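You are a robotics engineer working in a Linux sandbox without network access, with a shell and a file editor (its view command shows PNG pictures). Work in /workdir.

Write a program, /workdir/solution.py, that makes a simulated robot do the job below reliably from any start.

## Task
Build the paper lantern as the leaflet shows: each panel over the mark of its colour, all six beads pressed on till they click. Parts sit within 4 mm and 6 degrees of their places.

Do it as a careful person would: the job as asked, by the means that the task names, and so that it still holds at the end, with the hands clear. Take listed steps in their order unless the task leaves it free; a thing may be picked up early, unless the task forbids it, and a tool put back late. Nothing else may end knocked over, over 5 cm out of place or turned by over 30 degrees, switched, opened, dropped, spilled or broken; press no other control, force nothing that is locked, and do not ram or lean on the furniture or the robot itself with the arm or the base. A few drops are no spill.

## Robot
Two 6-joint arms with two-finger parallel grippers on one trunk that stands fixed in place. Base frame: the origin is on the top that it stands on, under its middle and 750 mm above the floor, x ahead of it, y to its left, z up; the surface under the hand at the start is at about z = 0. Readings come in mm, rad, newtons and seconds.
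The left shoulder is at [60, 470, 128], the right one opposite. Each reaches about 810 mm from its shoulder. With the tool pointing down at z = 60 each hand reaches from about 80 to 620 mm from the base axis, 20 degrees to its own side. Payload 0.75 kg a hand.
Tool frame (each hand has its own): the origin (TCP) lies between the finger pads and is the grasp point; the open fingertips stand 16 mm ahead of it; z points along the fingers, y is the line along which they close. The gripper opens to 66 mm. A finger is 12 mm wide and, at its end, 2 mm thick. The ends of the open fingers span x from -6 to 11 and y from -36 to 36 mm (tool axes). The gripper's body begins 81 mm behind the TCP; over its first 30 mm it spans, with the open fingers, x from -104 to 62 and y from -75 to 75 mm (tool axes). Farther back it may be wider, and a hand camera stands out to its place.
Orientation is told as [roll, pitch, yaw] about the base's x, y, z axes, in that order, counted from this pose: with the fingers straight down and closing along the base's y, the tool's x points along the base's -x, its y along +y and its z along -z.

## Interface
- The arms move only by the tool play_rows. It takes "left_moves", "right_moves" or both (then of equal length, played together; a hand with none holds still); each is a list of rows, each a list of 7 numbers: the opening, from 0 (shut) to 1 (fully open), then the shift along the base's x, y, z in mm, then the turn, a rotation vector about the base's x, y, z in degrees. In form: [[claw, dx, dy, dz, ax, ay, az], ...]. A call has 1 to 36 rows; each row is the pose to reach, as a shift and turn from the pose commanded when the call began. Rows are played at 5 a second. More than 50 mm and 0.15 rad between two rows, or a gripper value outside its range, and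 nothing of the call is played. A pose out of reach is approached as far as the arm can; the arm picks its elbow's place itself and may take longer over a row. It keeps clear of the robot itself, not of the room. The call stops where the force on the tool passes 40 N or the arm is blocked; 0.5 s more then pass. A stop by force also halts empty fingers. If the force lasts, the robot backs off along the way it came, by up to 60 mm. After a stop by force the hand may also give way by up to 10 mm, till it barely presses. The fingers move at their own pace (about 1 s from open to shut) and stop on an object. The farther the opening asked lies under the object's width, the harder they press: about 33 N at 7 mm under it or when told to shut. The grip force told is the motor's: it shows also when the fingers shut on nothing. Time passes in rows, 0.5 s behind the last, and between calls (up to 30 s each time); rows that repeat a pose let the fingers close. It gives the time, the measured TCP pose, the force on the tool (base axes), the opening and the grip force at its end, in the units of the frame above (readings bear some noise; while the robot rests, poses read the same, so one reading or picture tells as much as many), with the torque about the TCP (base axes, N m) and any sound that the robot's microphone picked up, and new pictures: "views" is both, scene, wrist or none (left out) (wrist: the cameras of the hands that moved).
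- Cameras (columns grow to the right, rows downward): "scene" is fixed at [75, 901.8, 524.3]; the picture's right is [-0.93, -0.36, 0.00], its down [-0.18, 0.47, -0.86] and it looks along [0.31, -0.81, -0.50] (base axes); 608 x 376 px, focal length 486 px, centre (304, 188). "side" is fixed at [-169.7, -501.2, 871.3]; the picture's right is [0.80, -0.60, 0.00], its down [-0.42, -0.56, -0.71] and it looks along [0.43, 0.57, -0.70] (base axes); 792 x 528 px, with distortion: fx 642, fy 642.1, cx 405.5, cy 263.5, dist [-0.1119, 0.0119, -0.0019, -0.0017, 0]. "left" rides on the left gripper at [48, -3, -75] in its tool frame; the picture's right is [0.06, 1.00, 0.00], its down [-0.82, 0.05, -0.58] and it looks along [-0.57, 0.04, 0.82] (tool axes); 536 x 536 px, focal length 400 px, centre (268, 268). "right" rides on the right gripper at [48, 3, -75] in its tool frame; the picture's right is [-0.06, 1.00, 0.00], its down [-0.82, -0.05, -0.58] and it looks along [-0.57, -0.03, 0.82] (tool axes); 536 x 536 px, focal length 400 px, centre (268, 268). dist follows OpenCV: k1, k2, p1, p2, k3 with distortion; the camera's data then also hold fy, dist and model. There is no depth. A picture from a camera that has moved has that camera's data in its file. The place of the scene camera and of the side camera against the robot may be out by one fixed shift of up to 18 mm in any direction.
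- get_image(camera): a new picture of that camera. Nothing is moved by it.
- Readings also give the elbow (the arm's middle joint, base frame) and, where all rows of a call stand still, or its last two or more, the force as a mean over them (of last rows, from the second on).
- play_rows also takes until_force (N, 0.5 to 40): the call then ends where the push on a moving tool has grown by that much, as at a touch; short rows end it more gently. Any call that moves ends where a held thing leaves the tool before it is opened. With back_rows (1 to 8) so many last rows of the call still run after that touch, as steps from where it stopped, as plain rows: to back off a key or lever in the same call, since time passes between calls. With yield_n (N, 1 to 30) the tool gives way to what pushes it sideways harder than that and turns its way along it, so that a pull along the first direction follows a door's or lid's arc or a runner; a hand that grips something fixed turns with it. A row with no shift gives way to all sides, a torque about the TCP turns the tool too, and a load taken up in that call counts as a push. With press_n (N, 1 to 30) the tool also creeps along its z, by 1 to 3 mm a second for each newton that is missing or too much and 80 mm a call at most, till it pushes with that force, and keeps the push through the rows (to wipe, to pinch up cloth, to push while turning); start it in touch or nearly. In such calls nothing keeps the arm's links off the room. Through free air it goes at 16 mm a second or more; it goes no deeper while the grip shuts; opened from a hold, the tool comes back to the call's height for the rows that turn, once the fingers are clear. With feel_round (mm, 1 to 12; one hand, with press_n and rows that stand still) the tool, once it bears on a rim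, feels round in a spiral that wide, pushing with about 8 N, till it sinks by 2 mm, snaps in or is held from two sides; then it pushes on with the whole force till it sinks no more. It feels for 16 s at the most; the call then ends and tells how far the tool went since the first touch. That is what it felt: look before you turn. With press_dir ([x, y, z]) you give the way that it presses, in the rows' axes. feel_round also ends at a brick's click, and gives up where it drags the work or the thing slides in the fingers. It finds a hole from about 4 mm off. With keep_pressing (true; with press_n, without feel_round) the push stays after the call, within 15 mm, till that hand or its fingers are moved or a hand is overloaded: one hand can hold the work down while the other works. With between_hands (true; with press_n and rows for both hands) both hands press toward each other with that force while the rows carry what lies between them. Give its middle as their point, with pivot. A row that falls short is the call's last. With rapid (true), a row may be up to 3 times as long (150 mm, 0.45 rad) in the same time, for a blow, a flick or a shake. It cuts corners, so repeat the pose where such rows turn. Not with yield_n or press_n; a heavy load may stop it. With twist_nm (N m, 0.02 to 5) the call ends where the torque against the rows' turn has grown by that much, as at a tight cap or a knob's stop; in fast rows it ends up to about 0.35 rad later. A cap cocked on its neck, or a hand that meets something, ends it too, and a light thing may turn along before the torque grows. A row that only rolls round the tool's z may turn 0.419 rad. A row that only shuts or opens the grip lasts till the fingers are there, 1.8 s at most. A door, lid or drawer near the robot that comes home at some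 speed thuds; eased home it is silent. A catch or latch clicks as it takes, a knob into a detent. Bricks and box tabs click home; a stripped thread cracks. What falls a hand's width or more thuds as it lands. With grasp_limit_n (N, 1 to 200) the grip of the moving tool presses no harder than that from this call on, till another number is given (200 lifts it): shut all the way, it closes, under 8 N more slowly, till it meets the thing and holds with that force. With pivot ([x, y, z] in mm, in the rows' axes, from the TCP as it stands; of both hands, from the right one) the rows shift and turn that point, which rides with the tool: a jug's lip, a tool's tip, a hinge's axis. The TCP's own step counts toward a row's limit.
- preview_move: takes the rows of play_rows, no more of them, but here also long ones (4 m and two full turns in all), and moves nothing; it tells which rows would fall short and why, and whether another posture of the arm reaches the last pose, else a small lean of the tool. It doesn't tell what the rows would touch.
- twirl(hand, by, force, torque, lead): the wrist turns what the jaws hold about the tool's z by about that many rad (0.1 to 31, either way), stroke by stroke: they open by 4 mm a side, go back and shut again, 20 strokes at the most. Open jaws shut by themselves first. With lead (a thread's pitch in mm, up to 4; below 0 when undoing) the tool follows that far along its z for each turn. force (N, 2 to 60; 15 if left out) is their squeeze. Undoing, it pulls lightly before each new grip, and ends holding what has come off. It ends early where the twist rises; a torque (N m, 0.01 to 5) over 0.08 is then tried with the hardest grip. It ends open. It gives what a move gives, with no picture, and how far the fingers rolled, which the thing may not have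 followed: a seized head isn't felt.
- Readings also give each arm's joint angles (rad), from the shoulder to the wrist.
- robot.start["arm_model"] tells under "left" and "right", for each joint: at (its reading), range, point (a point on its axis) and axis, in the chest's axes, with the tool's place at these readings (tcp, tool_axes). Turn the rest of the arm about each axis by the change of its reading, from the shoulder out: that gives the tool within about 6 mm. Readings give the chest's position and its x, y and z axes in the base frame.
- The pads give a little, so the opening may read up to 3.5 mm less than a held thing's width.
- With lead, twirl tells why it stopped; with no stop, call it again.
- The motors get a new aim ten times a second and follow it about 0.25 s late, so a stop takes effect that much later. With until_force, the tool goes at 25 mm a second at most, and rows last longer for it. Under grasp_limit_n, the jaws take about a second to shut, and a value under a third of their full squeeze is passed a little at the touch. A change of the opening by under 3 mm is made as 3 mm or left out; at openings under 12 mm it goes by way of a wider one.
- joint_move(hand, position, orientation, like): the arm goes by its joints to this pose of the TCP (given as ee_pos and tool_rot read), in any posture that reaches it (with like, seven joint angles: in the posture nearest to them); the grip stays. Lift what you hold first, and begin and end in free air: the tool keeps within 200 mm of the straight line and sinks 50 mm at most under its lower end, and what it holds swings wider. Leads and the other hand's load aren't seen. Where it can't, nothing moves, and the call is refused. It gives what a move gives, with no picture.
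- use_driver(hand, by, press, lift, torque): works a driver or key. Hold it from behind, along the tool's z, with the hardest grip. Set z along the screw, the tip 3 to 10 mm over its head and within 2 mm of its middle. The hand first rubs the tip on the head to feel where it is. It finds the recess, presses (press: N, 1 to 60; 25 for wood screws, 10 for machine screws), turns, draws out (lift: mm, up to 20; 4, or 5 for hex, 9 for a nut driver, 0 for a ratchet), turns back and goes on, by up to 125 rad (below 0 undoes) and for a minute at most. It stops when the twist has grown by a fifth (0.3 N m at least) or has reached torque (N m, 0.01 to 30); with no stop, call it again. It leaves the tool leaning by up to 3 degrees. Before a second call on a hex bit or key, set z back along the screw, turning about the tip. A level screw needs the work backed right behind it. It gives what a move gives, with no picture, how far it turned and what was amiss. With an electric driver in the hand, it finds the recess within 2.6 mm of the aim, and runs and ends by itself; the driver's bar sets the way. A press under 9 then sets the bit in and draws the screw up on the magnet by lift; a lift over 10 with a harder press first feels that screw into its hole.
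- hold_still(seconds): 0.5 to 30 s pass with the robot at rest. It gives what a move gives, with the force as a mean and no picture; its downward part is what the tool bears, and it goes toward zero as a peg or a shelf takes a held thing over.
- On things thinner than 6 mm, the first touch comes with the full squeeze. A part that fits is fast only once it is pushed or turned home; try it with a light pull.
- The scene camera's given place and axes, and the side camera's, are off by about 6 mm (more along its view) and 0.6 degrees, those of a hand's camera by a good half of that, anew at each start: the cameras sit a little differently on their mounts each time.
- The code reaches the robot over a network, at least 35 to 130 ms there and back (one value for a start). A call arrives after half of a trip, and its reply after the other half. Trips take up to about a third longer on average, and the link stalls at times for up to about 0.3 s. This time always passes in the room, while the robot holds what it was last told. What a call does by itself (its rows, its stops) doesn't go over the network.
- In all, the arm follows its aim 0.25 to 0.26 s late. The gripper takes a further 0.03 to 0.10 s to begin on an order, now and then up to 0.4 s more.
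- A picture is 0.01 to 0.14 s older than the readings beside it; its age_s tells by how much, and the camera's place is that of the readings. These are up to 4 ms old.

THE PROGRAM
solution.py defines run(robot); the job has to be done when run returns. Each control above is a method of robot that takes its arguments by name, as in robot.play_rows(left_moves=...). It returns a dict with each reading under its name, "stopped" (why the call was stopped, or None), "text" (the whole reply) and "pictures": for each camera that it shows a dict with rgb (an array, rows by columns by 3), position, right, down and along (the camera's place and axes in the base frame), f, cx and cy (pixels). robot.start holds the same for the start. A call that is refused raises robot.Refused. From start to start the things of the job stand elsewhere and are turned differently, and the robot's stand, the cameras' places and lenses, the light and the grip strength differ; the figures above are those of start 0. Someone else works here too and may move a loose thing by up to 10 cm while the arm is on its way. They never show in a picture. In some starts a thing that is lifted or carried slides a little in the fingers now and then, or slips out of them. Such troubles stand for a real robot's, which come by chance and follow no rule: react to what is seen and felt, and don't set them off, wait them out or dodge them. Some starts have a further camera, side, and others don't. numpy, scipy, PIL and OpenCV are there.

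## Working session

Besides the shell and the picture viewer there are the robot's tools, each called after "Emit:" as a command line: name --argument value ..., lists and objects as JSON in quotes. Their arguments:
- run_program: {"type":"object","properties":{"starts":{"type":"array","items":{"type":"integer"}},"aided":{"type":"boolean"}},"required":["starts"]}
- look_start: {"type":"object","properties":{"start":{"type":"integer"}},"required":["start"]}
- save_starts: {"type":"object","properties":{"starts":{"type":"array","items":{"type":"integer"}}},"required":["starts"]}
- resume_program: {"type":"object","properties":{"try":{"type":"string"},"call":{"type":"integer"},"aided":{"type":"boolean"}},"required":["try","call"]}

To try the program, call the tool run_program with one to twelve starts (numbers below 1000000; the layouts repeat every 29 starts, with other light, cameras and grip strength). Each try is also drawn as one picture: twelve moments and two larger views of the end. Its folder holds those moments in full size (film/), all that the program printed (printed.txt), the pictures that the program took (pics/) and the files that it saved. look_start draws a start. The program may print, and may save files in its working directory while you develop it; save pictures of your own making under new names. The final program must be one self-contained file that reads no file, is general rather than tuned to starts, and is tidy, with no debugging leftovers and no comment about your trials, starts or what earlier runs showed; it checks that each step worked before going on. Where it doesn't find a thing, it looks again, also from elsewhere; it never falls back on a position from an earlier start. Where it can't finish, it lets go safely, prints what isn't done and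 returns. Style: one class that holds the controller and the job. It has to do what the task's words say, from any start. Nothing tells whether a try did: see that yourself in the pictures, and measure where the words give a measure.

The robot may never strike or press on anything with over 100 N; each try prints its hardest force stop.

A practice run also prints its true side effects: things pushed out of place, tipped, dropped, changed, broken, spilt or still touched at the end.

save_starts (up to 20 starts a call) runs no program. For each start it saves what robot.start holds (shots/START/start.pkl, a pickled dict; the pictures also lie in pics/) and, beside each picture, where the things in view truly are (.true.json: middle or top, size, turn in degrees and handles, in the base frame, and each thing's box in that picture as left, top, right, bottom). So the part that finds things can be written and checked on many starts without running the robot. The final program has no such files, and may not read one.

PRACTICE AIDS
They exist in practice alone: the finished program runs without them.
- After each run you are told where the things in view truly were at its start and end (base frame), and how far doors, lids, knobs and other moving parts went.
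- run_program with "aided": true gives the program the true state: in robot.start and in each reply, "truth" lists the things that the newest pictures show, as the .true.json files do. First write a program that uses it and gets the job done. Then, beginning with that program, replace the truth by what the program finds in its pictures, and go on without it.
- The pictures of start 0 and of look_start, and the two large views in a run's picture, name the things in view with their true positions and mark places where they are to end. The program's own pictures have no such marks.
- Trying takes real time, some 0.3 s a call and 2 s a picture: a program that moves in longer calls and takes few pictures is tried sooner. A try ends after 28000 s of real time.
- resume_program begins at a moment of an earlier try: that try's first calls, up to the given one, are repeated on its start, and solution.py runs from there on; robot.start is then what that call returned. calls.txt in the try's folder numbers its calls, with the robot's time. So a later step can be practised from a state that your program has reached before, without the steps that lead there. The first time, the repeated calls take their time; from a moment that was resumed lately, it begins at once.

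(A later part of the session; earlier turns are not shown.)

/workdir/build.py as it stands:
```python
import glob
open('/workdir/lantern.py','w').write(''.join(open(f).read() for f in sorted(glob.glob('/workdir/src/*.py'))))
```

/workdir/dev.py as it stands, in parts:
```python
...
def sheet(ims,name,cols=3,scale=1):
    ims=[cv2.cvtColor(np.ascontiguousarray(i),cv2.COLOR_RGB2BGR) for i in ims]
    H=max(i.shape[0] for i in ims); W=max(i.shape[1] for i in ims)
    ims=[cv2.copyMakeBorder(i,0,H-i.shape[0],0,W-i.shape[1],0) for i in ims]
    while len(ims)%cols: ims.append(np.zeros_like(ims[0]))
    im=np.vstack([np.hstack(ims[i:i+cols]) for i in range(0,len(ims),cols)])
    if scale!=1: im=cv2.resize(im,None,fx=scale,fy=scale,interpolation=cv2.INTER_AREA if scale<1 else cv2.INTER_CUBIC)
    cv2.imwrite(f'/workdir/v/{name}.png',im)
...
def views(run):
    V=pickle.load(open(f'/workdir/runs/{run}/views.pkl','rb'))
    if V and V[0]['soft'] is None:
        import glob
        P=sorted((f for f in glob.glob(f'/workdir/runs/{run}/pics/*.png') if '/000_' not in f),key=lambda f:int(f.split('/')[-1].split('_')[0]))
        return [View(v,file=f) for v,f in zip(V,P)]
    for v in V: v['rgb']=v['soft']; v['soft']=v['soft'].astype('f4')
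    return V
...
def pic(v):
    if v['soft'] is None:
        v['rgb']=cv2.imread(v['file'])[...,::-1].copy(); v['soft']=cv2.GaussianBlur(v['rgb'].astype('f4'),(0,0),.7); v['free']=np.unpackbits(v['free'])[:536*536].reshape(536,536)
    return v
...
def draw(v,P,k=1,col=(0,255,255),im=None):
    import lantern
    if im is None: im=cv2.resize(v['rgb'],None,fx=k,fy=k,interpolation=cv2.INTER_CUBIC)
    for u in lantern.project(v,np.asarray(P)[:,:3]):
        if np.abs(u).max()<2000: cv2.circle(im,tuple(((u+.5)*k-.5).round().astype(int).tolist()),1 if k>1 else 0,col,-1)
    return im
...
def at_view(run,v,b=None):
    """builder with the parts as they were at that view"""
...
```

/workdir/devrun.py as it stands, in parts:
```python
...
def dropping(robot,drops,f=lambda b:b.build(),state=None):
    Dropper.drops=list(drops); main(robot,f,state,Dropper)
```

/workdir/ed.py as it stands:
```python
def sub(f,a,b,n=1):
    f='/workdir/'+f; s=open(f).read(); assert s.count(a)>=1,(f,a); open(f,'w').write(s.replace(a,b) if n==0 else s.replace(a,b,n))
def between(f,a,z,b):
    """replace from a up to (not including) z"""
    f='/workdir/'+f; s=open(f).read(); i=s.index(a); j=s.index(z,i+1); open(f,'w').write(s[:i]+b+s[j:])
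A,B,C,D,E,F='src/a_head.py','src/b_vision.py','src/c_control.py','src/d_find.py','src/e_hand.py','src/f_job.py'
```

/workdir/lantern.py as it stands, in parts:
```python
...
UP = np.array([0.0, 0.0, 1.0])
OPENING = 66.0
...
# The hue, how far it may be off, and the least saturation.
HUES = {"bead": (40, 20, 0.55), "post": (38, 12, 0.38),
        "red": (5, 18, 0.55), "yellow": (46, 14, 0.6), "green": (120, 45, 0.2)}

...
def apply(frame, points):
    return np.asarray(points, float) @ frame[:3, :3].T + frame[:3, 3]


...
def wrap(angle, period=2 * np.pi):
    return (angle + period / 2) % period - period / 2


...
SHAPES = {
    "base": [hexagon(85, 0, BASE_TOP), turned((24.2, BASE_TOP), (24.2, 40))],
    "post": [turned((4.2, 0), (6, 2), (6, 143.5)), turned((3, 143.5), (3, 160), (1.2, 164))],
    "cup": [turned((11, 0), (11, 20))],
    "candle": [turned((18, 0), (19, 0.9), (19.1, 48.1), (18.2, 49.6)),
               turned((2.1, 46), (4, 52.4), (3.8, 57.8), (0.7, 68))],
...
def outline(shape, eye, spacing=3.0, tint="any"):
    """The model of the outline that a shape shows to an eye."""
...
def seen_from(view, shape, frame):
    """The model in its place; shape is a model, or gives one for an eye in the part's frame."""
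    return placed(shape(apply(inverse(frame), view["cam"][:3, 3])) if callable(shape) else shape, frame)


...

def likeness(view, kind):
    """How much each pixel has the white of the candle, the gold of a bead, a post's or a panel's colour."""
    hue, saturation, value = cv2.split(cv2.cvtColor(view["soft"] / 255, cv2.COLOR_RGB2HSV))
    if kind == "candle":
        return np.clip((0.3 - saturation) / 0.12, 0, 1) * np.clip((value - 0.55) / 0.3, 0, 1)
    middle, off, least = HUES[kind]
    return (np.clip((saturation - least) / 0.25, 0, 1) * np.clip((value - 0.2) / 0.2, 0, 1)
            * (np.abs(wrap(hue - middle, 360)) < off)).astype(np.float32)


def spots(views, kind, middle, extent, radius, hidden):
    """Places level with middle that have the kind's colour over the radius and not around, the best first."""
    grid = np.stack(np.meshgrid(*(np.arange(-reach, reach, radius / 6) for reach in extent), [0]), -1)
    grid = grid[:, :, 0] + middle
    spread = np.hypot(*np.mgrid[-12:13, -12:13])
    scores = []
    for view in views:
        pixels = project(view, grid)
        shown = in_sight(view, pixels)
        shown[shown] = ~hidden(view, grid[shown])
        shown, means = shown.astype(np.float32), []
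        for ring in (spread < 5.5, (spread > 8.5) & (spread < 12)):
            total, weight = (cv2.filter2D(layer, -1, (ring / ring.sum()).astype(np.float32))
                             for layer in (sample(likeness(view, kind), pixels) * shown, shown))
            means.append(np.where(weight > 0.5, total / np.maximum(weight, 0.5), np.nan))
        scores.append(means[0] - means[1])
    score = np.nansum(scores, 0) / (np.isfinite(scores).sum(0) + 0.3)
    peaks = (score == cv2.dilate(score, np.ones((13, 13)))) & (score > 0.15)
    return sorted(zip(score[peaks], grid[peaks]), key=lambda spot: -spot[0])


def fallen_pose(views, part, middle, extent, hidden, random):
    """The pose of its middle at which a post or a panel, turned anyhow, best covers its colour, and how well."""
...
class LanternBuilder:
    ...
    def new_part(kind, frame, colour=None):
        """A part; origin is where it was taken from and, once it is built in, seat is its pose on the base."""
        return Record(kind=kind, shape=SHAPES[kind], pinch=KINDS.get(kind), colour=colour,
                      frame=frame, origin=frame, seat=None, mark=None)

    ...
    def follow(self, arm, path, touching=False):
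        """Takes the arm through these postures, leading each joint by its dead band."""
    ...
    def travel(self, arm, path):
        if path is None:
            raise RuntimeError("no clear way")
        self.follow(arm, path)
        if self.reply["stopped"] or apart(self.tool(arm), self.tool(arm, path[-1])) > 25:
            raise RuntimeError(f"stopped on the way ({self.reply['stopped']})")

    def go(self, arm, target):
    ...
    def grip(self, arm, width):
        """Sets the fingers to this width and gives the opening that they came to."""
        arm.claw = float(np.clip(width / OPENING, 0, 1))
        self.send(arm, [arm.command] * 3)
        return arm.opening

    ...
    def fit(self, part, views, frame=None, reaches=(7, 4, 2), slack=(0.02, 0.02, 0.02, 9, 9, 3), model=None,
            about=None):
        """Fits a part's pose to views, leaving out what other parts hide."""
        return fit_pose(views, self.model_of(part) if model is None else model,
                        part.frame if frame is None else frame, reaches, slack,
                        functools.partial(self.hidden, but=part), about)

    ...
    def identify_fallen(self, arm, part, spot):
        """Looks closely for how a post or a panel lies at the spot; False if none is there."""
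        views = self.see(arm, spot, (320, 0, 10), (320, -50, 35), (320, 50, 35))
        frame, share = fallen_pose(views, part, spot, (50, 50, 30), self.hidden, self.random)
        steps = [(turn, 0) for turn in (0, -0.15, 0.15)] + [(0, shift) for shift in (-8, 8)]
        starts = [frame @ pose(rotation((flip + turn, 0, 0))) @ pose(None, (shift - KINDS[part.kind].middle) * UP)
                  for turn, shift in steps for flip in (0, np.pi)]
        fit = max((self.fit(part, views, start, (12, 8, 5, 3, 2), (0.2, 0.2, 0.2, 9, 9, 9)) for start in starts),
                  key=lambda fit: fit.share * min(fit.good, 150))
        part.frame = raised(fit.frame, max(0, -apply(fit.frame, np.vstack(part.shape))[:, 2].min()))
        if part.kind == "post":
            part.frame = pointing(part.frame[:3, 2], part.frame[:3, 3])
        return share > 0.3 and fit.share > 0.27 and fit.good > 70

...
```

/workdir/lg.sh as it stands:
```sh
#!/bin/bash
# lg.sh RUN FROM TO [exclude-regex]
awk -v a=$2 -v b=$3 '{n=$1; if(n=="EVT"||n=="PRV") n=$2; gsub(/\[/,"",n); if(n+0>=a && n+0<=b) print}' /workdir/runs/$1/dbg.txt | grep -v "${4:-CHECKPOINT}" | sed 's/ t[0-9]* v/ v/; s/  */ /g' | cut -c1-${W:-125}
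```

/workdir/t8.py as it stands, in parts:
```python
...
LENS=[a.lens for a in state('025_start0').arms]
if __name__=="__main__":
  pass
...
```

```bash
cd /workdir; W=200 ./lg.sh 050_start127 80 700 'CHECKPOINT\|glide\|settle\|  fit\|verify\|EVT' | grep -v "^\[\(1[0-9][0-9]\) .*\(grip\|slide\|hold\|locate\)" | head -50; echo; W=200 ./lg.sh 050_start131 80 290 'CHECKPOINT\|glide\|settle\|  fit\|verify\|EVT' | grep  "LET\|fallen\|TROUB\|plan\|locate take"; echo;  W=200 ./lg.sh 050_start130 70 440 'CHECKPOINT\|glide\|settle\|  fit\|verify\|EVT' | grep  "LET\|fallen\|TROUB\|candle"
```

```text
[80 v23] slide lag [1. 0.1 0.3] [1.4, -0.4, 2.3] open 34.5
[81 v23] grip left 0 -> 10.4 33.3
[83 v23] LET FALL post [344. 421. 150.] tilt 1
[84 v23] grip left 34.0 -> 34.5 0.1
[85 v23] grip left 0 -> 0.0 22.9
[85 v23] TROUBLE the post has slipped out of the fingers check_grip:977 < follow:987 < travel:1002 < go:1007 < put:1566 < set_post:1740 < build:1997
[107 v31] identify_fallen left [213. 559. 53.] False [204. 522. 75.] [ 0.38 -0.2 -0.9 ] [([417.0, 486.0, 14.0], 135.0, 90)]
[120 v36] identify_fallen left [331. 252. 55.] False [419. 208. 41.] [ 1. -0. 0.01] [([417.0, 486.0, 14.0], 135.0, 90)]
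[135 v40] identify_fallen left [175. 397. 58.] False [193. 423. 14.] [ 0.08 -0.99 -0.13] [([417.0, 486.0, 14.0], 135.0, 90)]
PRV 150 12 short: row 1, 2, 3, 4, 5, 6, 7, 8, 9, 10, 11, 12 (row 1: joint 6 at its end (1 is at the 
[153 v45] identify_fallen left [ 0. 315. 60.] False [ 5. 281. 108.] [-0.06 -1. -0.06] [([417.0, 486.0, 14.0], 135.0, 90)]
[164 v50] identify_fallen right [431. -88. 87.] False [435. -95. 99.] [-0.03 -1. -0.04] [([417.0, 486.0, 14.0], 135.0, 90)]
[175 v55] identify_fallen right [72. 99. 78.] False [ 62. 118. 81.] [-0.04 0.22 0.97] [([417.0, 486.0, 14.0], 135.0, 90)]
[186 v60] identify_fallen right [430. -85. 97.] True [ 407. -167. 124.] [ 0.04 -1. -0.03] [([417.0, 486.0, 14.0], 135.0, 90)]
[187 v60] plan left post [414. 507. 8.] score 11.6 lean 0 cpu 0.6
[200 v62] grip left 34.0 -> 33.6 0.0
[234 v78] plan left post [403. -85. 126.] score -inf lean False cpu 0.0
[234 v78] plan left post [403. -85. 126.] score -inf lean False cpu 0.1
[234 v78] plan left post [403. -85. 126.] score -inf lean False cpu 0.1
[234 v78] TROUBLE no room to take the post take:1489 < rearrange:1679 < take_fallen_post:1703 < set_post:1735 < build:1997
[256 v86] identify_fallen left [218. 551. 66.] False [197. 513. 75.] [ 0.41 0.04 -0.91] [([417.0, 486.0, 14.0], 135.0, 90)]
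[259 v86] grip left 66.0 -> 66.1 0.1
[269 v91] identify_fallen left [334. 252. 62.] True [356. 289. 79.] [ 1. -0. 0.] [([417.0, 486.0, 14.0], 135.0, 90)]
[270 v91] plan left post [474. 433. 8.] score 11.5 lean 0 cpu 0.7
[272 v92] locate take post 1 share 0.73 good 60 [-0.1 -0.6 -0. ] [ 2.4 1.1 -0. ]
[276 v92] slide lag [-0.3 -0.3 -0. ] [1.1, 0.0, 1.9] open 33.9
[277 v92] grip left 0 -> 10.4 32.9
[280 v93] locate check_hold post 1 share 0.77 good 74 [-0.4 0.4 -0.1] [ 0.2 -0.2 -1.8]
[280 v93] hold post [0.5 0. 0.1] [-0.6 0.4 2. ] open 10.4
[283 v93] slide lag [-0. 0.2 -0.1] [-0.9, -2.3, 3.2] open 10.4
[284 v93] slide lag [-0.4 0.3 0.3] [0.6, -1.9, 3.5] open 10.7
[285 v93] grip left 34.0 -> 33.6 0.0
[287 v94] plan left post [473. 507. 9.] score 11.5 lean 0 cpu 0.7
[289 v95] locate take post 1 share 0.76 good 63 [-0. -0.3 -0. ] [ 0.3 1.6 -0.2]
[291 v95] slide lag [-0.6 -0.4 0.6] [1.3, 0.0, 2.2] open 33.6
[292 v95] grip left 0 -> 10.7 33.2
[295 v96] locate check_hold post 1 share 0.80 good 81 [-0.2 -0.4 0.1] [ 2.6 -1.1 -2.7]
[295 v96] hold post [-0.2 -0.3 -0.1] [-1.6 0.5 2.9] open 10.7
[299 v96] slide lag [ 0.2 -0. -0.1] [0.4, -0.1, 2.6] open 10.7
[300 v96] slide lag [ 0.5 -0.5 -0.2] [0.1, -0.4, 2.5] open 10.7
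[301 v96] grip left 34.0 -> 33.6 0.1
[335 v112] plan left post [274. 290. 79.] score -8.8 lean 72 cpu 2.8
[337 v113] locate take post 1 share 0.34 good 31 [-0. 0.7 -0.1] [ 8.8 3.7 -0. ]
[340 v113] slide lag [-0.1 1.1 1. ] [6.4, -4.4, -0.6] open 33.6
[341 v113] grip left 0 -> 0.0 26.3
[342 v113] grip left 34.0 -> 33.9 0.1
[343 v113] TROUBLE the fingers missed the post close_on:1508 < take:1497 < take_fallen_post:1702 < set_post:1735 < build:1997
[366 v121] identify_fallen left [218. 551. 65.] False [238. 563. 19.] [ 0.95 -0.27 -0.15] [([417.0, 486.0, 14.0], 135.0, 90)]
[369 v121] grip left 66.0 -> 66.1 0.1
[379 v126] identify_fallen left [336. 252. 58.] False [400. 206. 39.] [ 1. -0.05 -0.06] [([417.0, 486.0, 14.0], 135.0, 90)]

[83 v23] LET FALL post [368. 337. 106.] tilt 0
[85 v23] TROUBLE the post has slipped out of the fingers check_grip:977 < follow:987 < travel:1002 < go:1007 < put:1566 < set_post:1740 < build:1997
[103 v31] identify_fallen left [270. 343. 88.] False [256. 382. 170.] [-0.14 -0.81 0.57] []
[115 v36] identify_fallen left [402. 426. 11.] False [403. 417. 25.] [-0.03 -1. -0.03] []
[132 v41] identify_fallen left [ 1. 317. 58.] False [ 15. 298. 125.] [ 0.02 -1. 0.03] []
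[141 v45] identify_fallen left [317. 330. 79.] False [290. 438. 81.] [-0.07 0.22 0.97] []
[152 v50] identify_fallen right [ 370. -120. 56.] True [ 377. -100. 25.] [0.17 0.98 0.09] []
[153 v50] plan left post [366. 337. 8.] score 11.5 lean 0 cpu 0.5
[155 v51] locate take post 1 share 0.64 good 51 [-0.2 -0.4 -0. ] [ 2.5 -0.4 -0. ]
[200 v68] plan left post [ 364. -181. 18.] score -13.1 lean 30 cpu 3.1
[202 v69] locate take post 1 share 0.22 good 13 [-0. -0.1 0.2] [-2.2 -1.1 -0. ]
[202 v69] TROUBLE the post is not where it was take:1495 < take_fallen_post:1702 < set_post:1735 < build:1997
[211 v72] plan left post [472. 434. 7.] score 11.5 lean 0 cpu 0.9
[213 v73] locate take post 1 share 0.70 good 56 [ 0. -0.4 -0. ] [1.5 1.3 0. ]
[227 v75] plan left post [412. 509. 8.] score 11.5 lean 0 cpu 0.6
[229 v76] locate take post 1 share 0.59 good 46 [ 0. -0.4 0. ] [ 0.7 0.6 -0.1]
[243 v78] plan left post [473. 509. 8.] score 11.4 lean 0 cpu 0.7
[245 v79] locate take post 1 share 0.82 good 65 [ 0. -0.1 -0. ] [-0.3 0.6 0. ]
[281 v84] plan left candle [209. 361. 9.] score -0.3 lean 22 cpu 7.2
[286 v85] locate take candle 1 share 0.80 good 97 [-0. 0. -0.] [-0.1 0.5 -0.1]

[75 v23] LET FALL post [396. 425. 81.] tilt 1
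[77 v23] TROUBLE the post has slipped out of the fingers check_grip:977 < follow:987 < travel:1002 < go:1007 < put:1566 < set_post:1740 < build:1997
[101 v33] identify_fallen left [336. 353. 45.] False [402. 435. 17.] [ 0.06 0.98 -0.18] [([297.0, 385.0, 14.0], -67.0, 90)]
[120 v38] identify_fallen left [183. 340. 36.] True [296. 384. 19.] [-0.91 -0.42 -0.05] [([297.0, 385.0, 14.0], -67.0, 90)]
[267 v72] identify candle True [261.7 495.1 8.5] tilt 0
[273 v72] plan left candle [262. 495. 8.] score -0.3 lean 22 cpu 8.5
[278 v73] locate take candle 1 share 0.82 good 101 [0. 0. 0.] [-0.2 0.3 -0. ]
[289 v73] LET FALL candle [282. 307. 171.] tilt 1
[291 v73] TROUBLE the candle has slipped out of the fingers check_grip:977 < follow:987 < travel:1002 < go:1007 < put:1566 < set_candle:1751 < build:1997
[309 v81] identify candle False [419.8 541.7 11. ] tilt 0
[309 v81] TROUBLE the candle is not where it was take_upright:1686 < set_candle:1750 < build:1997
[338 v90] identify candle False [169.5 529. 11. ] tilt 0
[338 v90] TROUBLE the candle is not where it was take_upright:1686 < set_candle:1750 < build:1997
[367 v99] identify candle True [272.9 311.4 17.8] tilt 71
[367 v99] plan left candle [273. 311. 18.] score -inf lean False cpu 2.7
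[367 v99] plan left candle [273. 311. 18.] score -5.0 lean 90 cpu 5.2
[375 v100] locate take candle 1 share 0.81 good 71 [-0.1 -0. -0. ] [-0.1 0.1 -0.2]
[382 v101] locate check_hold candle 1 share 0.65 good 69 [0.2 0.3 1.3] [-0.8 1.3 -0.4]
[382 v101] hold candle [ 0.2 0.5 -1.2] [ 1.3 -0. 0.4] open 36.4
[393 v104] identify candle True [354. 441.6 27.5] tilt 90
[394 v104] plan left candle [354. 442. 27.] score -1.0 lean 50 cpu 3.4
[396 v105] locate take candle 1 share 0.73 good 70 [ 0.5 0.3 -0. ] [-0.1 -0.2 -0.2]
[406 v106] locate check_hold candle 1 share 0.70 good 45 [-0.3 0.7 -0.2] [-0.2 0.3 -1. ]
[406 v106] hold candle [ 0.5 0.7 -0.1] [0.4 0.1 1.5] open 36.4
[419 v109] identify candle True [347.7 465.5 8.4] tilt 0
[419 v109] plan left candle [348. 465. 8.] score -0.3 lean 22 cpu 9.1
[421 v110] locate take candle 1 share 0.79 good 98 [ 0. -0.1 0. ] [ 0. -0. 0.]
[429 v111] locate check_hold candle 1 share 0.70 good 76 [ 0.3 -0.2 -0. ] [-0.1 0. -0.1]
[429 v111] hold candle [-0.2 0.2 0.3] [-0.4 0.1 0.4] open 36.4
```

```bash
cd /workdir && cat > t38.py <<'E'
from dev import *
from lantern import *
ims=[];ls=[]
for run,idx in (('050_start127',(26,27,31,32)),):
    V=views(run)
    for i in idx:
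        v=pic(V[i]); ims.append(v['rgb']); ls.append(np.repeat((likeness(v,'post')*255).astype('u1')[...,None],3,2))
sheet(ims+ls,'a',4,.65)
E
python3 t38.py
```

```text
(no output)
```

View /workdir/v/a.png

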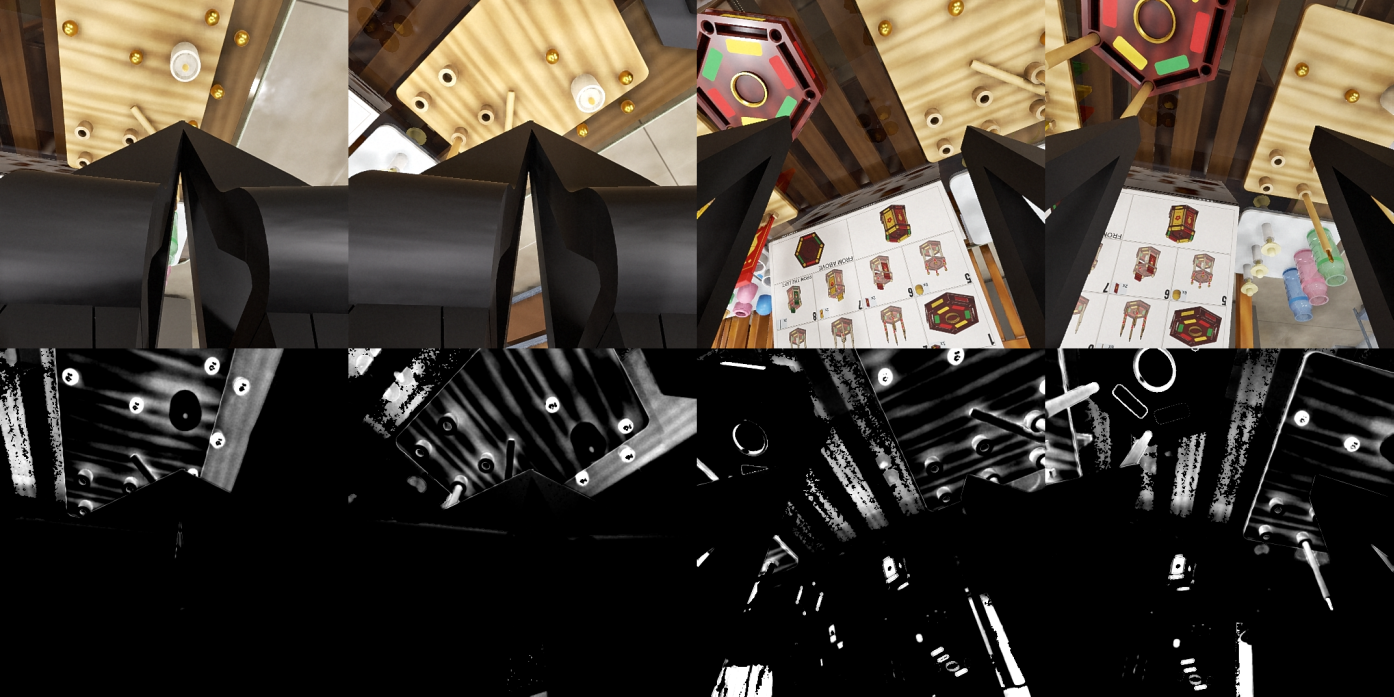

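```bash
cd /workdir && cat > t38.py <<'E'
from dev import *
from lantern import *
def bars(view):
    hue, saturation, value = cv2.split(cv2.cvtColor(view["soft"] / 255, cv2.COLOR_RGB2HSV))
    grey, grid, best = view["soft"].mean(2), np.mgrid[-20:21, -20:21].T, 0
    for x, y, _ in map(level, np.arange(24) * np.pi / 24):
        across, along = grid @ (x, y), grid @ (-y, x)
        flanks = []
        for offset in itertools.product((-1, 1), (4, 5.5, 7)):
            u = across * offset[0] - offset[1]
            kernel = -u * np.exp(-u ** 2 / 2 - along ** 2 / 200)
            flanks.append(cv2.filter2D(grey, -1, kernel / np.abs(kernel).sum()))
        best = np.maximum(best, np.minimum(np.max(flanks[:3], 0), np.max(flanks[3:], 0)))
    ok=(np.abs(hue - 42) < 14) & (saturation > 0.15) & (value > 0.55)
    return cv2.dilate(np.clip((best - 3) / 5, 0, 1).astype(np.float32) * ok, np.ones((7, 7)))
if __name__=='__main__':
  import time
  ims=[];ls=[]
  for run,idx in (('050_start127',(27,31,42)),('050_start130',(35,36))):
    V=views(run)
    for i in idx:
        v=pic(V[i]); ims.append(v['rgb']); t=time.time(); ls.append(np.repeat((bars(v)*255).astype('u1')[...,None],3,2))
  print(time.time()-t); sheet(ims+ls,'a',5,.55)
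E
python3 t38.py
```

```text
2.5079760551452637
```

View /workdir/v/a.png

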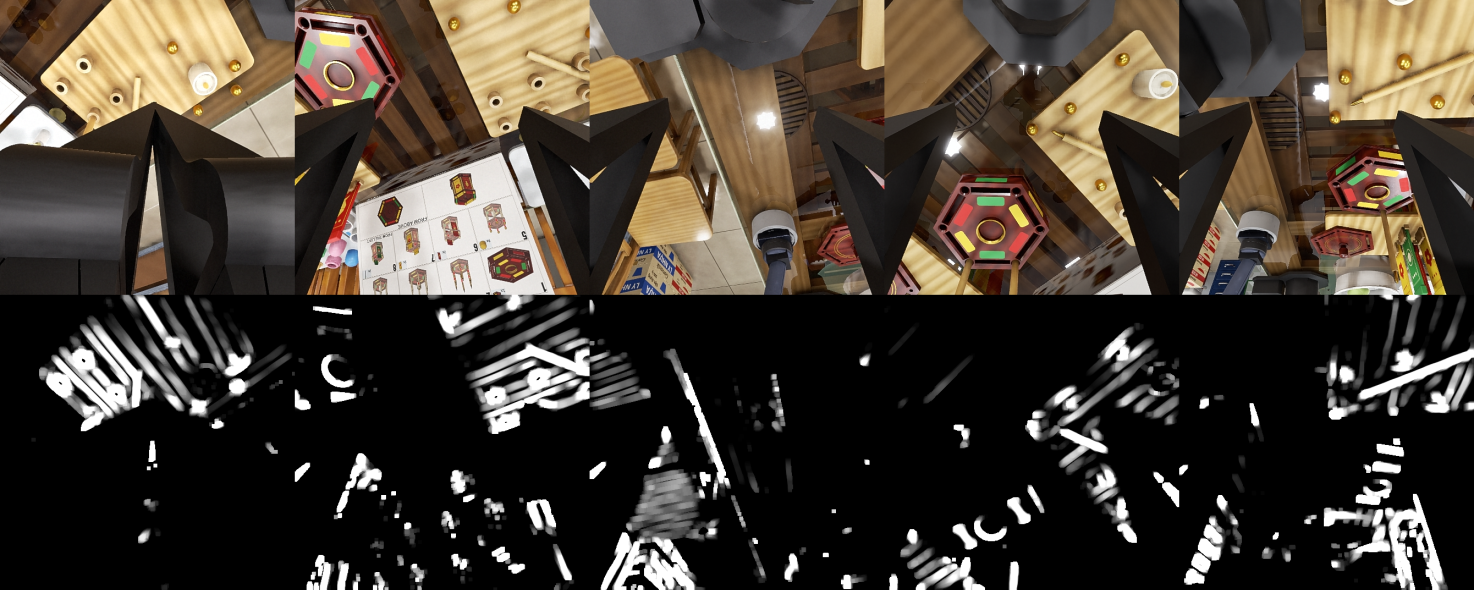

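```bash
cd /workdir && cat > t38.py <<'E'
from dev import *
from lantern import *
def bars(view,raw=False):
    hue, saturation, value = cv2.split(cv2.cvtColor(view["soft"] / 255, cv2.COLOR_RGB2HSV))
    grey, grid, best = view["soft"].mean(2), np.mgrid[-20:21, -20:21].T, 0
    fine = grey - cv2.GaussianBlur(grey, (0, 0), 2.5)
    for x, y, _ in map(level, np.arange(24) * np.pi / 24):
        across, along = grid @ (x, y), grid @ (-y, x)
        kernel = across * np.exp(-across ** 2 / 1.5 - along ** 2 / 200)
        rise = cv2.filter2D(fine, -1, kernel / np.abs(kernel).sum())
        flanks = [cv2.dilate(side * rise, ((np.abs(side * across + 5.5) < 2.2) & (np.abs(along) < 0.8)).astype(np.uint8)) for side in (1, -1)]
        best = np.maximum(best, np.minimum(*flanks))
    ok=(np.abs(hue - 42) < 14) & (saturation > 0.15) & (value > 0.55)
    if raw: return best*ok
    return cv2.dilate(np.clip((best - 1.5) / 2, 0, 1).astype(np.float32) * ok, np.ones((5, 5)))
if __name__=='__main__':
  import time
  ims=[];ls=[]
  for run,idx in (('050_start127',(27,31,82)),('050_start130',(35,36))):
    V=views(run)
    for i in idx:
        v=pic(V[i]); ims.append(v['rgb']); t=time.time(); ls.append(np.repeat((bars(v)*255).astype('u1')[...,None],3,2))
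  print(time.time()-t); sheet(ims+ls,'a',5,.55)
E
python3 t38.py
```

```text
0.4858980178833008
```

View /workdir/v/a.png

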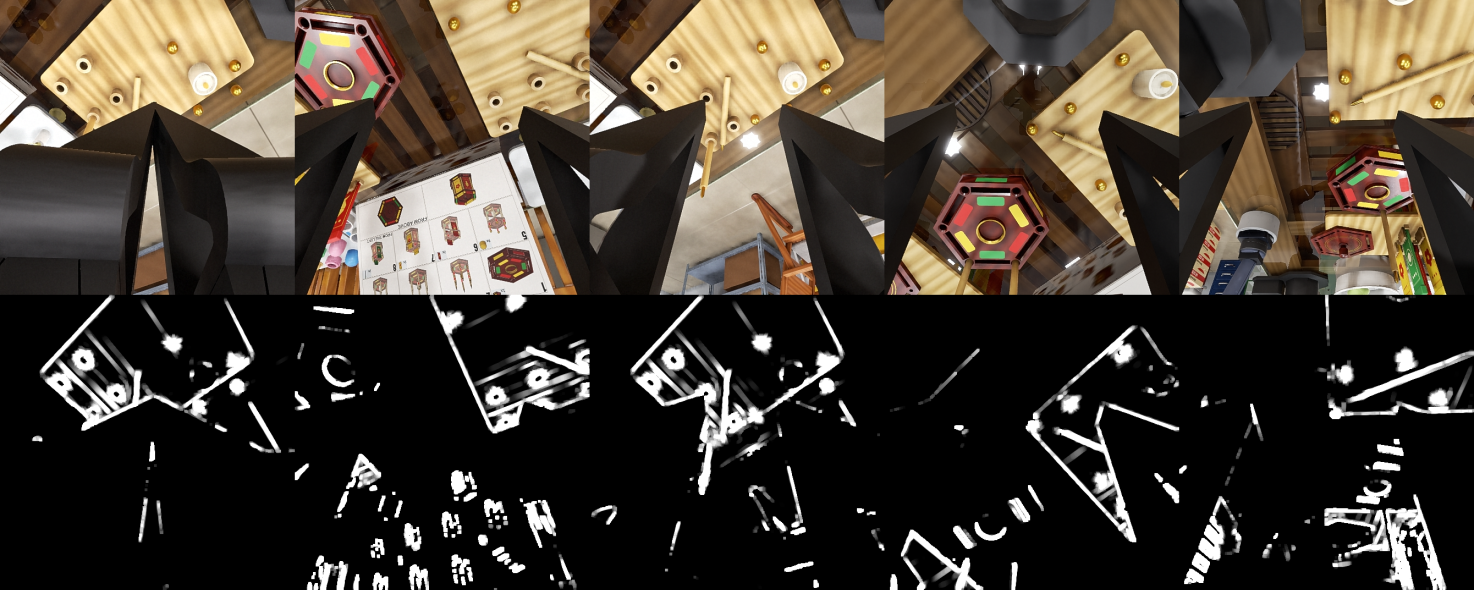

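```bash
cd /workdir && cat > t38.py <<'E'
from dev import *
from lantern import *
def bars(view):
    hue, saturation, value = cv2.split(cv2.cvtColor(view["soft"] / 255, cv2.COLOR_RGB2HSV))
    grey, grid, best = view["soft"].mean(2), np.mgrid[-20:21, -20:21].T, 0
    layers = np.dstack([grey / 2, grey - cv2.GaussianBlur(grey, (0, 0), 2.5)])
    for x, y, _ in map(level, np.arange(24) * np.pi / 24):
        across, along = grid @ (x, y), grid @ (-y, x)
        kernel = across * np.exp(-across ** 2 / 1.5 - along ** 2 / 200)
        rise = cv2.filter2D(layers, -1, kernel / np.abs(kernel).sum())
        flanks = [cv2.dilate((side * rise).min(2), ((np.abs(side * across + 5.5) < 2.2) & (np.abs(along) < 0.8)).astype(np.uint8)) for side in (1, -1)]
        best = np.maximum(best, np.minimum(*flanks))
    ok=(np.abs(hue - 42) < 14) & (saturation > 0.15) & (value > 0.55)
    return cv2.dilate(np.clip((best - 1.8) / 2, 0, 1).astype(np.float32) * ok, np.ones((5, 5)))
if __name__=='__main__':
  import time,lantern
  ol=lantern.likeness; lantern.likeness=lambda v,k: bars(v) if k=='post' else ol(v,k)
  ims=[];ls=[]
  for run,idx in (('050_start127',(27,31,82)),('050_start130',(35,36))):
    V=views(run)
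    for i in idx:
        v=pic(V[i]); ims.append(v['rgb']); t=time.time(); ls.append(np.repeat((bars(v)*255).astype('u1')[...,None],3,2))
  print(time.time()-t); sheet(ims+ls,'a',5,.55)
  for run,i,place in(('050_start127',81,(400,500,30)),('050_start127',86,(400,250,30)),('050_start127',36,(170,500,30)),('050_start127',45,(400,0,30)),('050_start130',33,(170,250,30)),('050_start130',35,(290,380,30))):
    V=views(run); vs=[pic(V[i]),pic(V[i+1])]; b=at_view(run,vs[1]); F,sh=fallen_pose(vs,b.new_part('post',np.eye(4)),np.array(place),(170,170,25),b.hidden,np.random.default_rng(0)); print(run,i,vs[0]['opening'],F[:3,3],F[:3,2],sh)
E
python3 t38.py
```

```text
1.4477567672729492
050_start127 81 33.6 [415.55 484.47  16.  ] [ 0.72  0.68 -0.14] 0.71641976
050_start127 86 66.1 [429.07 360.9   95.18] [-0.56  0.32  0.76] 0.5270592
050_start127 36 65.5 [293.55 372.63   3.  ] [-0.5  -0.57  0.65] 0.45833626
050_start127 45 66.1 [ 393.14 -107.57   19.64] [-0.03  0.98 -0.18] 0.46612847
050_start130 33 66.0 [300.99 385.45  19.4 ] [-0.92 -0.39  0.02] 0.36855298
050_start130 35 66.0 [309.96 398.44  32.48] [-0.81 -0.52 -0.28] 0.47324982
```

View /workdir/v/a.png

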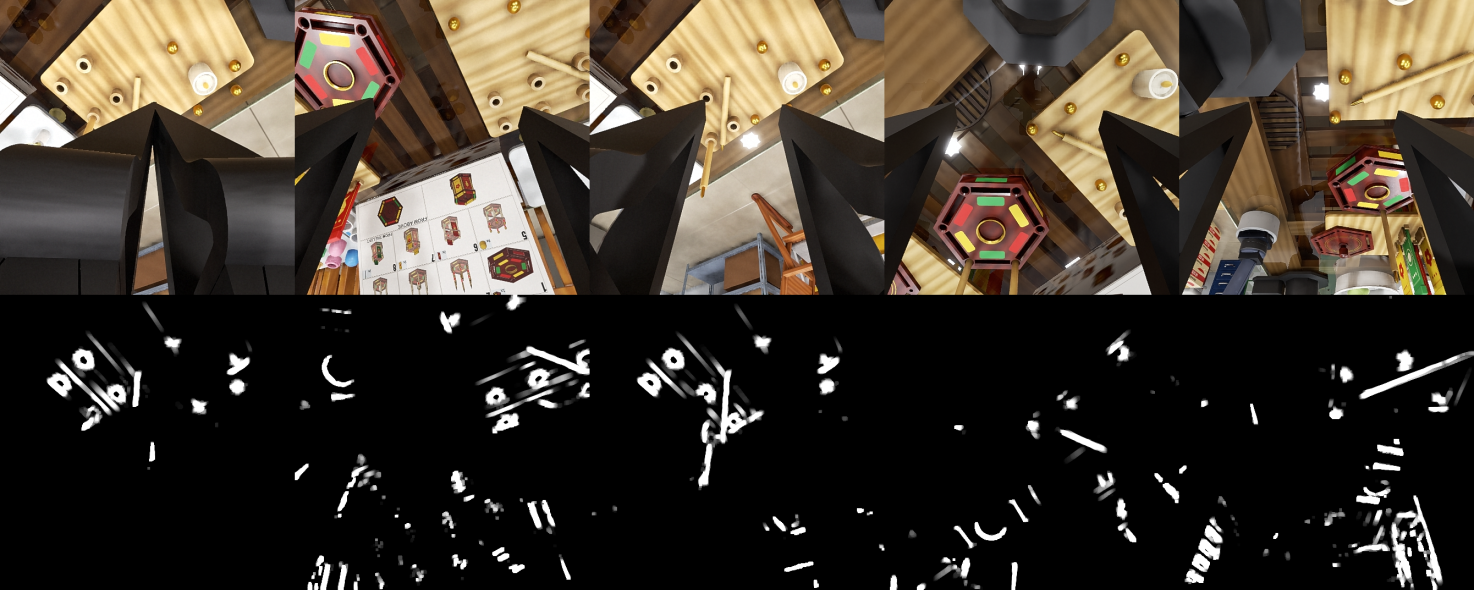

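```bash
cd /workdir && cat > e41.py <<'E'
from ed import *
sub(A,'HUES = {"bead": (40, 20, 0.55), "post": (38, 12, 0.38),\n        ','HUES = {"bead": (40, 20, 0.55), ')
between(B,'def likeness(','def spots(','''def bars(view):
    """How surely each pixel lies in a pale bar of a lying post's width with two sharp flanks."""
    grey, grid, best = view["soft"].mean(2), np.mgrid[-20:21, -20:21].T, 0
    layers = np.dstack([grey / 2, grey - cv2.GaussianBlur(grey, (0, 0), 2.5)])
    for x, y, _ in map(level, np.arange(24) * np.pi / 24):
        across, along = grid @ (x, y), grid @ (-y, x)
        kernel = across * np.exp(-across ** 2 / 1.5 - along ** 2 / 200)
        rise = cv2.filter2D(layers, -1, kernel / np.abs(kernel).sum())
        flanks = [cv2.dilate((side * rise).min(2), np.uint8((abs(side * across + 5.5) < 2.2) & (abs(along) < 0.8)))
                  for side in (1, -1)]
        best = np.maximum(best, np.minimum(*flanks))
    return np.clip((best - 1.8) / 2, 0, 1)


def likeness(view, kind):
    """How much each pixel has the white of the candle, a post's look, the gold of a bead or a panel's colour."""
    hue, saturation, value = cv2.split(cv2.cvtColor(view["soft"] / 255, cv2.COLOR_RGB2HSV))
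    if kind == "candle":
        return np.clip((0.3 - saturation) / 0.12, 0, 1) * np.clip((value - 0.55) / 0.3, 0, 1)
    if kind == "post":
        return cv2.dilate(bars(view) * ((abs(hue - 42) < 14) & (saturation > 0.15) & (value > 0.55)), np.ones((5, 5)))
    middle, off, least = HUES[kind]
    return (np.clip((saturation - least) / 0.25, 0, 1) * np.clip((value - 0.2) / 0.2, 0, 1)
            * (np.abs(wrap(hue - middle, 360)) < off)).astype(np.float32)


''')
sub(D,'return share > 0.3 and fit.share > 0.27 and fit.good > 70','return share > 0.25 and fit.share > 0.38 and fit.good > 70')
sub(F,'''                self.follow(arm, path)
        if not self.left.held''','''                self.follow(arm, path)
            if not arm.held and arm.claw < 1:
                self.grip(arm, OPENING)
        if not self.left.held''')
E
python3 e41.py; python3 build.py; cat > t39.py <<'E'
from dev import *
from lantern import *
for run,idx,place in(('050_start127',(81,82,87),(415,484,16)),('050_start127',(38,39,40),(293,372,3)),('050_start127',(47,48,49),(393,-107,20)),('050_start130',(35,36,37),(300,385,20))):
    V=views(run); vs=[pic(V[i]) for i in idx]; b=at_view(run,vs[1]); b.random=np.random.default_rng(0); b.see=lambda *a:vs; p=b.new_part('post',np.eye(4))
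    r=b.identify_fallen(b.left,p,np.array(place,float)); f=b.fit(p,vs); print(r,apply(p.frame,82*UP),p.frame[:3,2],f.share,f.good)
E
python3 t39.py; cat > solution.py <<'E'
import sys; sys.path.insert(0,'/workdir')
from devrun import *
def run(robot): dropping(robot,[('hand_over','right','panel',.3),('hand_over','right','panel',.9),('insert_panel','left','panel',.3)])
E
```

```text
True [419.97 488.52  14.92] [ 0.72  0.7  -0.04] 0.4635076836550551 125.14707458686489
False [291.64 374.2   35.1 ] [-0.25  0.9   0.37] 0.14358717739990395 54.5631274119635
False [393.3  -81.79  12.92] [-0.01  1.   -0.01] 0.34921060085690786 149.81134776761348
True [314.43 391.23  17.66] [ 0.92  0.38 -0.06] 0.47769775945499887 128.0229995339397
```

Emit:
resume_program --try "044_start126" --call 770 --aided true

```text
start 126: the program ran to its end; ended at 2059 s after 394 calls; force stops 0; side effects: none; picture: runs/051_start126/film.png
truly, at the start (base frame, mm): lantern base middle [226.0, 150.0, 20.0], turned -106.0 degrees; bamboo post middle [455.0, 496.0, 90.0], turned -93.0 degrees; bamboo post middle [451.0, 421.0, 90.0], turned -93.0 degrees; bamboo post middle [447.0, 347.0, 90.0], turned -93.0 degrees; bamboo post middle [395.0, 500.0, 90.0], turned -93.0 degrees; bamboo post middle [391.0, 425.0, 90.0], turned -93.0 degrees; bamboo post middle [387.0, 350.0, 90.0], turned -93.0 degrees; battery candle middle [205.0, 386.0, 42.0], turned 167.0 degrees; lantern roof middle [194.0, -119.0, 30.0], turned 106.0 degrees; red lantern panel middle [467.0, -65.0, 84.0], turned -87.0 degrees; yellow lantern panel middle [421.0, -68.0, 84.0], turned -87.0 degrees; green lantern panel middle [375.0, -70.0, 84.0], turned -87.0 degrees; red lantern panel middle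 [426.0, -157.0, 84.0], turned -87.0 degrees; yellow lantern panel middle [380.0, -160.0, 84.0], turned -87.0 degrees; green lantern panel middle [472.0, -155.0, 84.0], turned -87.0 degrees; gold bead middle [241.0, 336.0, 18.0], turned 55.0 degrees
truly, at the end (base frame, mm): lantern base middle [226.0, 150.0, 20.0], turned -106.0 degrees; bamboo post middle [168.0, 209.0, 90.0], turned -156.0 degrees; bamboo post middle [146.0, 130.0, 90.0], turned -176.0 degrees; bamboo post middle [203.0, 72.0, 90.0], turned -154.0 degrees; bamboo post middle [248.0, 229.0, 90.0], turned -136.0 degrees; bamboo post middle [305.0, 170.0, 90.0], turned -115.0 degrees; bamboo post middle [283.0, 91.0, 90.0], turned -136.0 degrees; battery candle middle [226.0, 149.0, 66.0], turned 6.0 degrees; lantern roof middle [225.0, 151.0, 174.0], turned 134.0 degrees; red lantern panel middle [157.0, 170.0, 100.0], turned -105.0 degrees; yellow lantern panel middle [276.0, 200.0, 100.0], turned -46.0 degrees; green lantern panel middle [128.0, 48.0, 8.0], turned -132.0 degrees; red lantern panel middle [294.0, 132.0, 100.0], turned -106.0 degrees; yellow lantern panel middle [174.0, 102.0, 100.0], turned -47.0 degrees; green lantern panel middle [101.0, -62.0, 8.0], turned -85.0 degrees; gold bead middle [283.0, 91.0, 170.0], turned 30.0 degrees
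Trouble 777 the panel has slipped out of the fingers
Trouble 829 the panel has slipped out of the fingers
Trouble 913 the panel has slipped out of the fingers
Trouble 1008 the fingers missed the panel
Trouble 1060 no room to take the panel
Trouble 1111 no room to take the panel
Trouble 1162 no room to take the panel
Not done: the panels
```

```bash
cd /workdir; W=200 ./lg.sh 051_start126 829 1062 'CHECKPOINT\|glide\|settle\|  fit\|grip.*66.0 ->' | head -60; cat > t40.py <<'E'
from dev import *
from lantern import *
import re
run=sys.argv[1]; V=views(run); ims=[]
for i in map(int,sys.argv[2:]):
    v=pic(V[i]); im=v['rgb'].copy()
    for k,F in v['parts']:
        if k in('panel','post') : im=draw(v,seen_from(v,lambda e:outline(SHAPES[k],e,3),F),col=(255,0,255),im=im)
    cv2.putText(im,str(i),(5,20),0,.7,(0,255,255),2); ims.append(im)
sheet(ims,'a',3 if len(ims)!=4 else 4,.75)
E
```

```text
[829 v18] grip right 0 -> 0.0 26.3
[829 v18] TROUBLE the panel has slipped out of the fingers check_grip:992 < follow:1002 < travel:1017 < go:1022 < hand_over:1912 < set_panel:1843 < build:2014
[836 v19] NO ROOF
[838 v20] NO ROOF
[878 v38] identify_fallen right [ 333. -174. 35.] True [ 340. -173. 24.] [ 0.15 -0.99 0.01] [([347.0, -176.0, 26.0], -170.0, 90)]
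[889 v43] identify_fallen right [ 333. -180. 42.] True [ 340. -173. 25.] [ 0.15 -0.99 0.01] [([347.0, -176.0, 26.0], -170.0, 90)]
[890 v43] plan right panel [328. -98. 24.] score -28.2 lean 105 cpu 0.3
[890 v43] plan right panel [328. -98. 24.] score -27.9 lean 105 cpu 0.3
[892 v44] locate take panel 1 share 0.65 good 125 [0.4 0.3 0.1] [1.2 1.6 0.5]
[895 v44] slide lag [-1. -0.9 -0.7] [-1.0, -1.2, 2.0] open 65.9
[896 v44] grip right 0 -> 55.0 32.7
[902 v45] locate hand_over panel 1 share 0.56 good 56 [-1.9 -0.9 -0.7] [-0.7 -1.9 4.9]
[906 v45] slide lag [-0.4 -0.1 -0.4] [-1.9, 4.3, -2.2] open 25.9
[907 v45] grip left 0 -> 10.9 33.6
[911 v45] LET FALL panel [144. 6. 233.] tilt 38
EVT 912 1462.5 None ['heard: thud']
[912 v45] grip left 26.0 -> 25.9 0.1
[913 v45] grip left 0 -> 0.0 25.7
[913 v45] TROUBLE the panel has slipped out of the fingers check_grip:992 < follow:1002 < travel:1017 < go:1022 < insert_panel:1947 < set_panel:1844 < build:2014
[954 v62] identify_fallen right [122. 46. 16.] False [143. -17. 71.] [ 0.78 -0.54 -0.32] [([128.0, 48.0, 8.0], -132.0, 92)]
[965 v67] identify_fallen right [126. 15. 40.] True [131. 42. 8.] [ 0.74 -0.68 0.03] [([128.0, 48.0, 8.0], -132.0, 92)]
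[977 v72] identify_fallen right [121. 47. 16.] False [144. -17. 72.] [ 0.78 -0.54 -0.33] [([128.0, 48.0, 8.0], -132.0, 92)]
[988 v77] identify_fallen right [139. -0. 61.] False [163. -21. 100.] [ 0.68 -0.72 0.14] [([128.0, 48.0, 8.0], -132.0, 92)]
[999 v82] identify_fallen left [112. 53. 3.] True [122. 50. 8.] [-0.74 0.68 -0.03] [([128.0, 48.0, 8.0], -132.0, 92)]
[1000 v82] plan right panel [75. 93. 6.] score -23.3 lean 75 cpu 0.4
[1000 v82] plan left panel [75. 93. 6.] score -22.5 lean 75 cpu 0.3
[1000 v82] plan left panel [178. -1. 10.] score -31.0 lean 60 cpu 0.3
[1002 v83] locate take panel 1 share 0.46 good 84 [ 0.8 -0.4 -0.1] [-0.6 1.1 -0.4]
[1006 v83] slide lag [ 3.3 0.5 13.2] [2.0, -2.3, 17.8] open 65.9
[1008 v83] TROUBLE the fingers missed the panel close_on:1523 < take:1512 < take_panel:1877 < set_panel:1839 < build:2014
[1048 v100] identify_fallen right [ 90. -65. 17.] True [ 95. -58. 9.] [-1. -0.08 -0.03] [([128.0, 48.0, 8.0], -132.0, 92), ([101.0, -62.0, 8.0], -85.0, 92)]
[1059 v105] identify_fallen right [ 89. -65. 18.] True [ 95. -58. 9.] [-1. -0.08 -0.03] [([128.0, 48.0, 8.0], -132.0, 92), ([101.0, -62.0, 8.0], -85.0, 92)]
[1060 v105] TROUBLE no room to take the panel take:1504 < take_panel:1877 < set_panel:1839 < build:2014
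```

```bash
cd /workdir && python3 t40.py 051_start126 18 19 59 80 82 98
```

```text
(no output)
```

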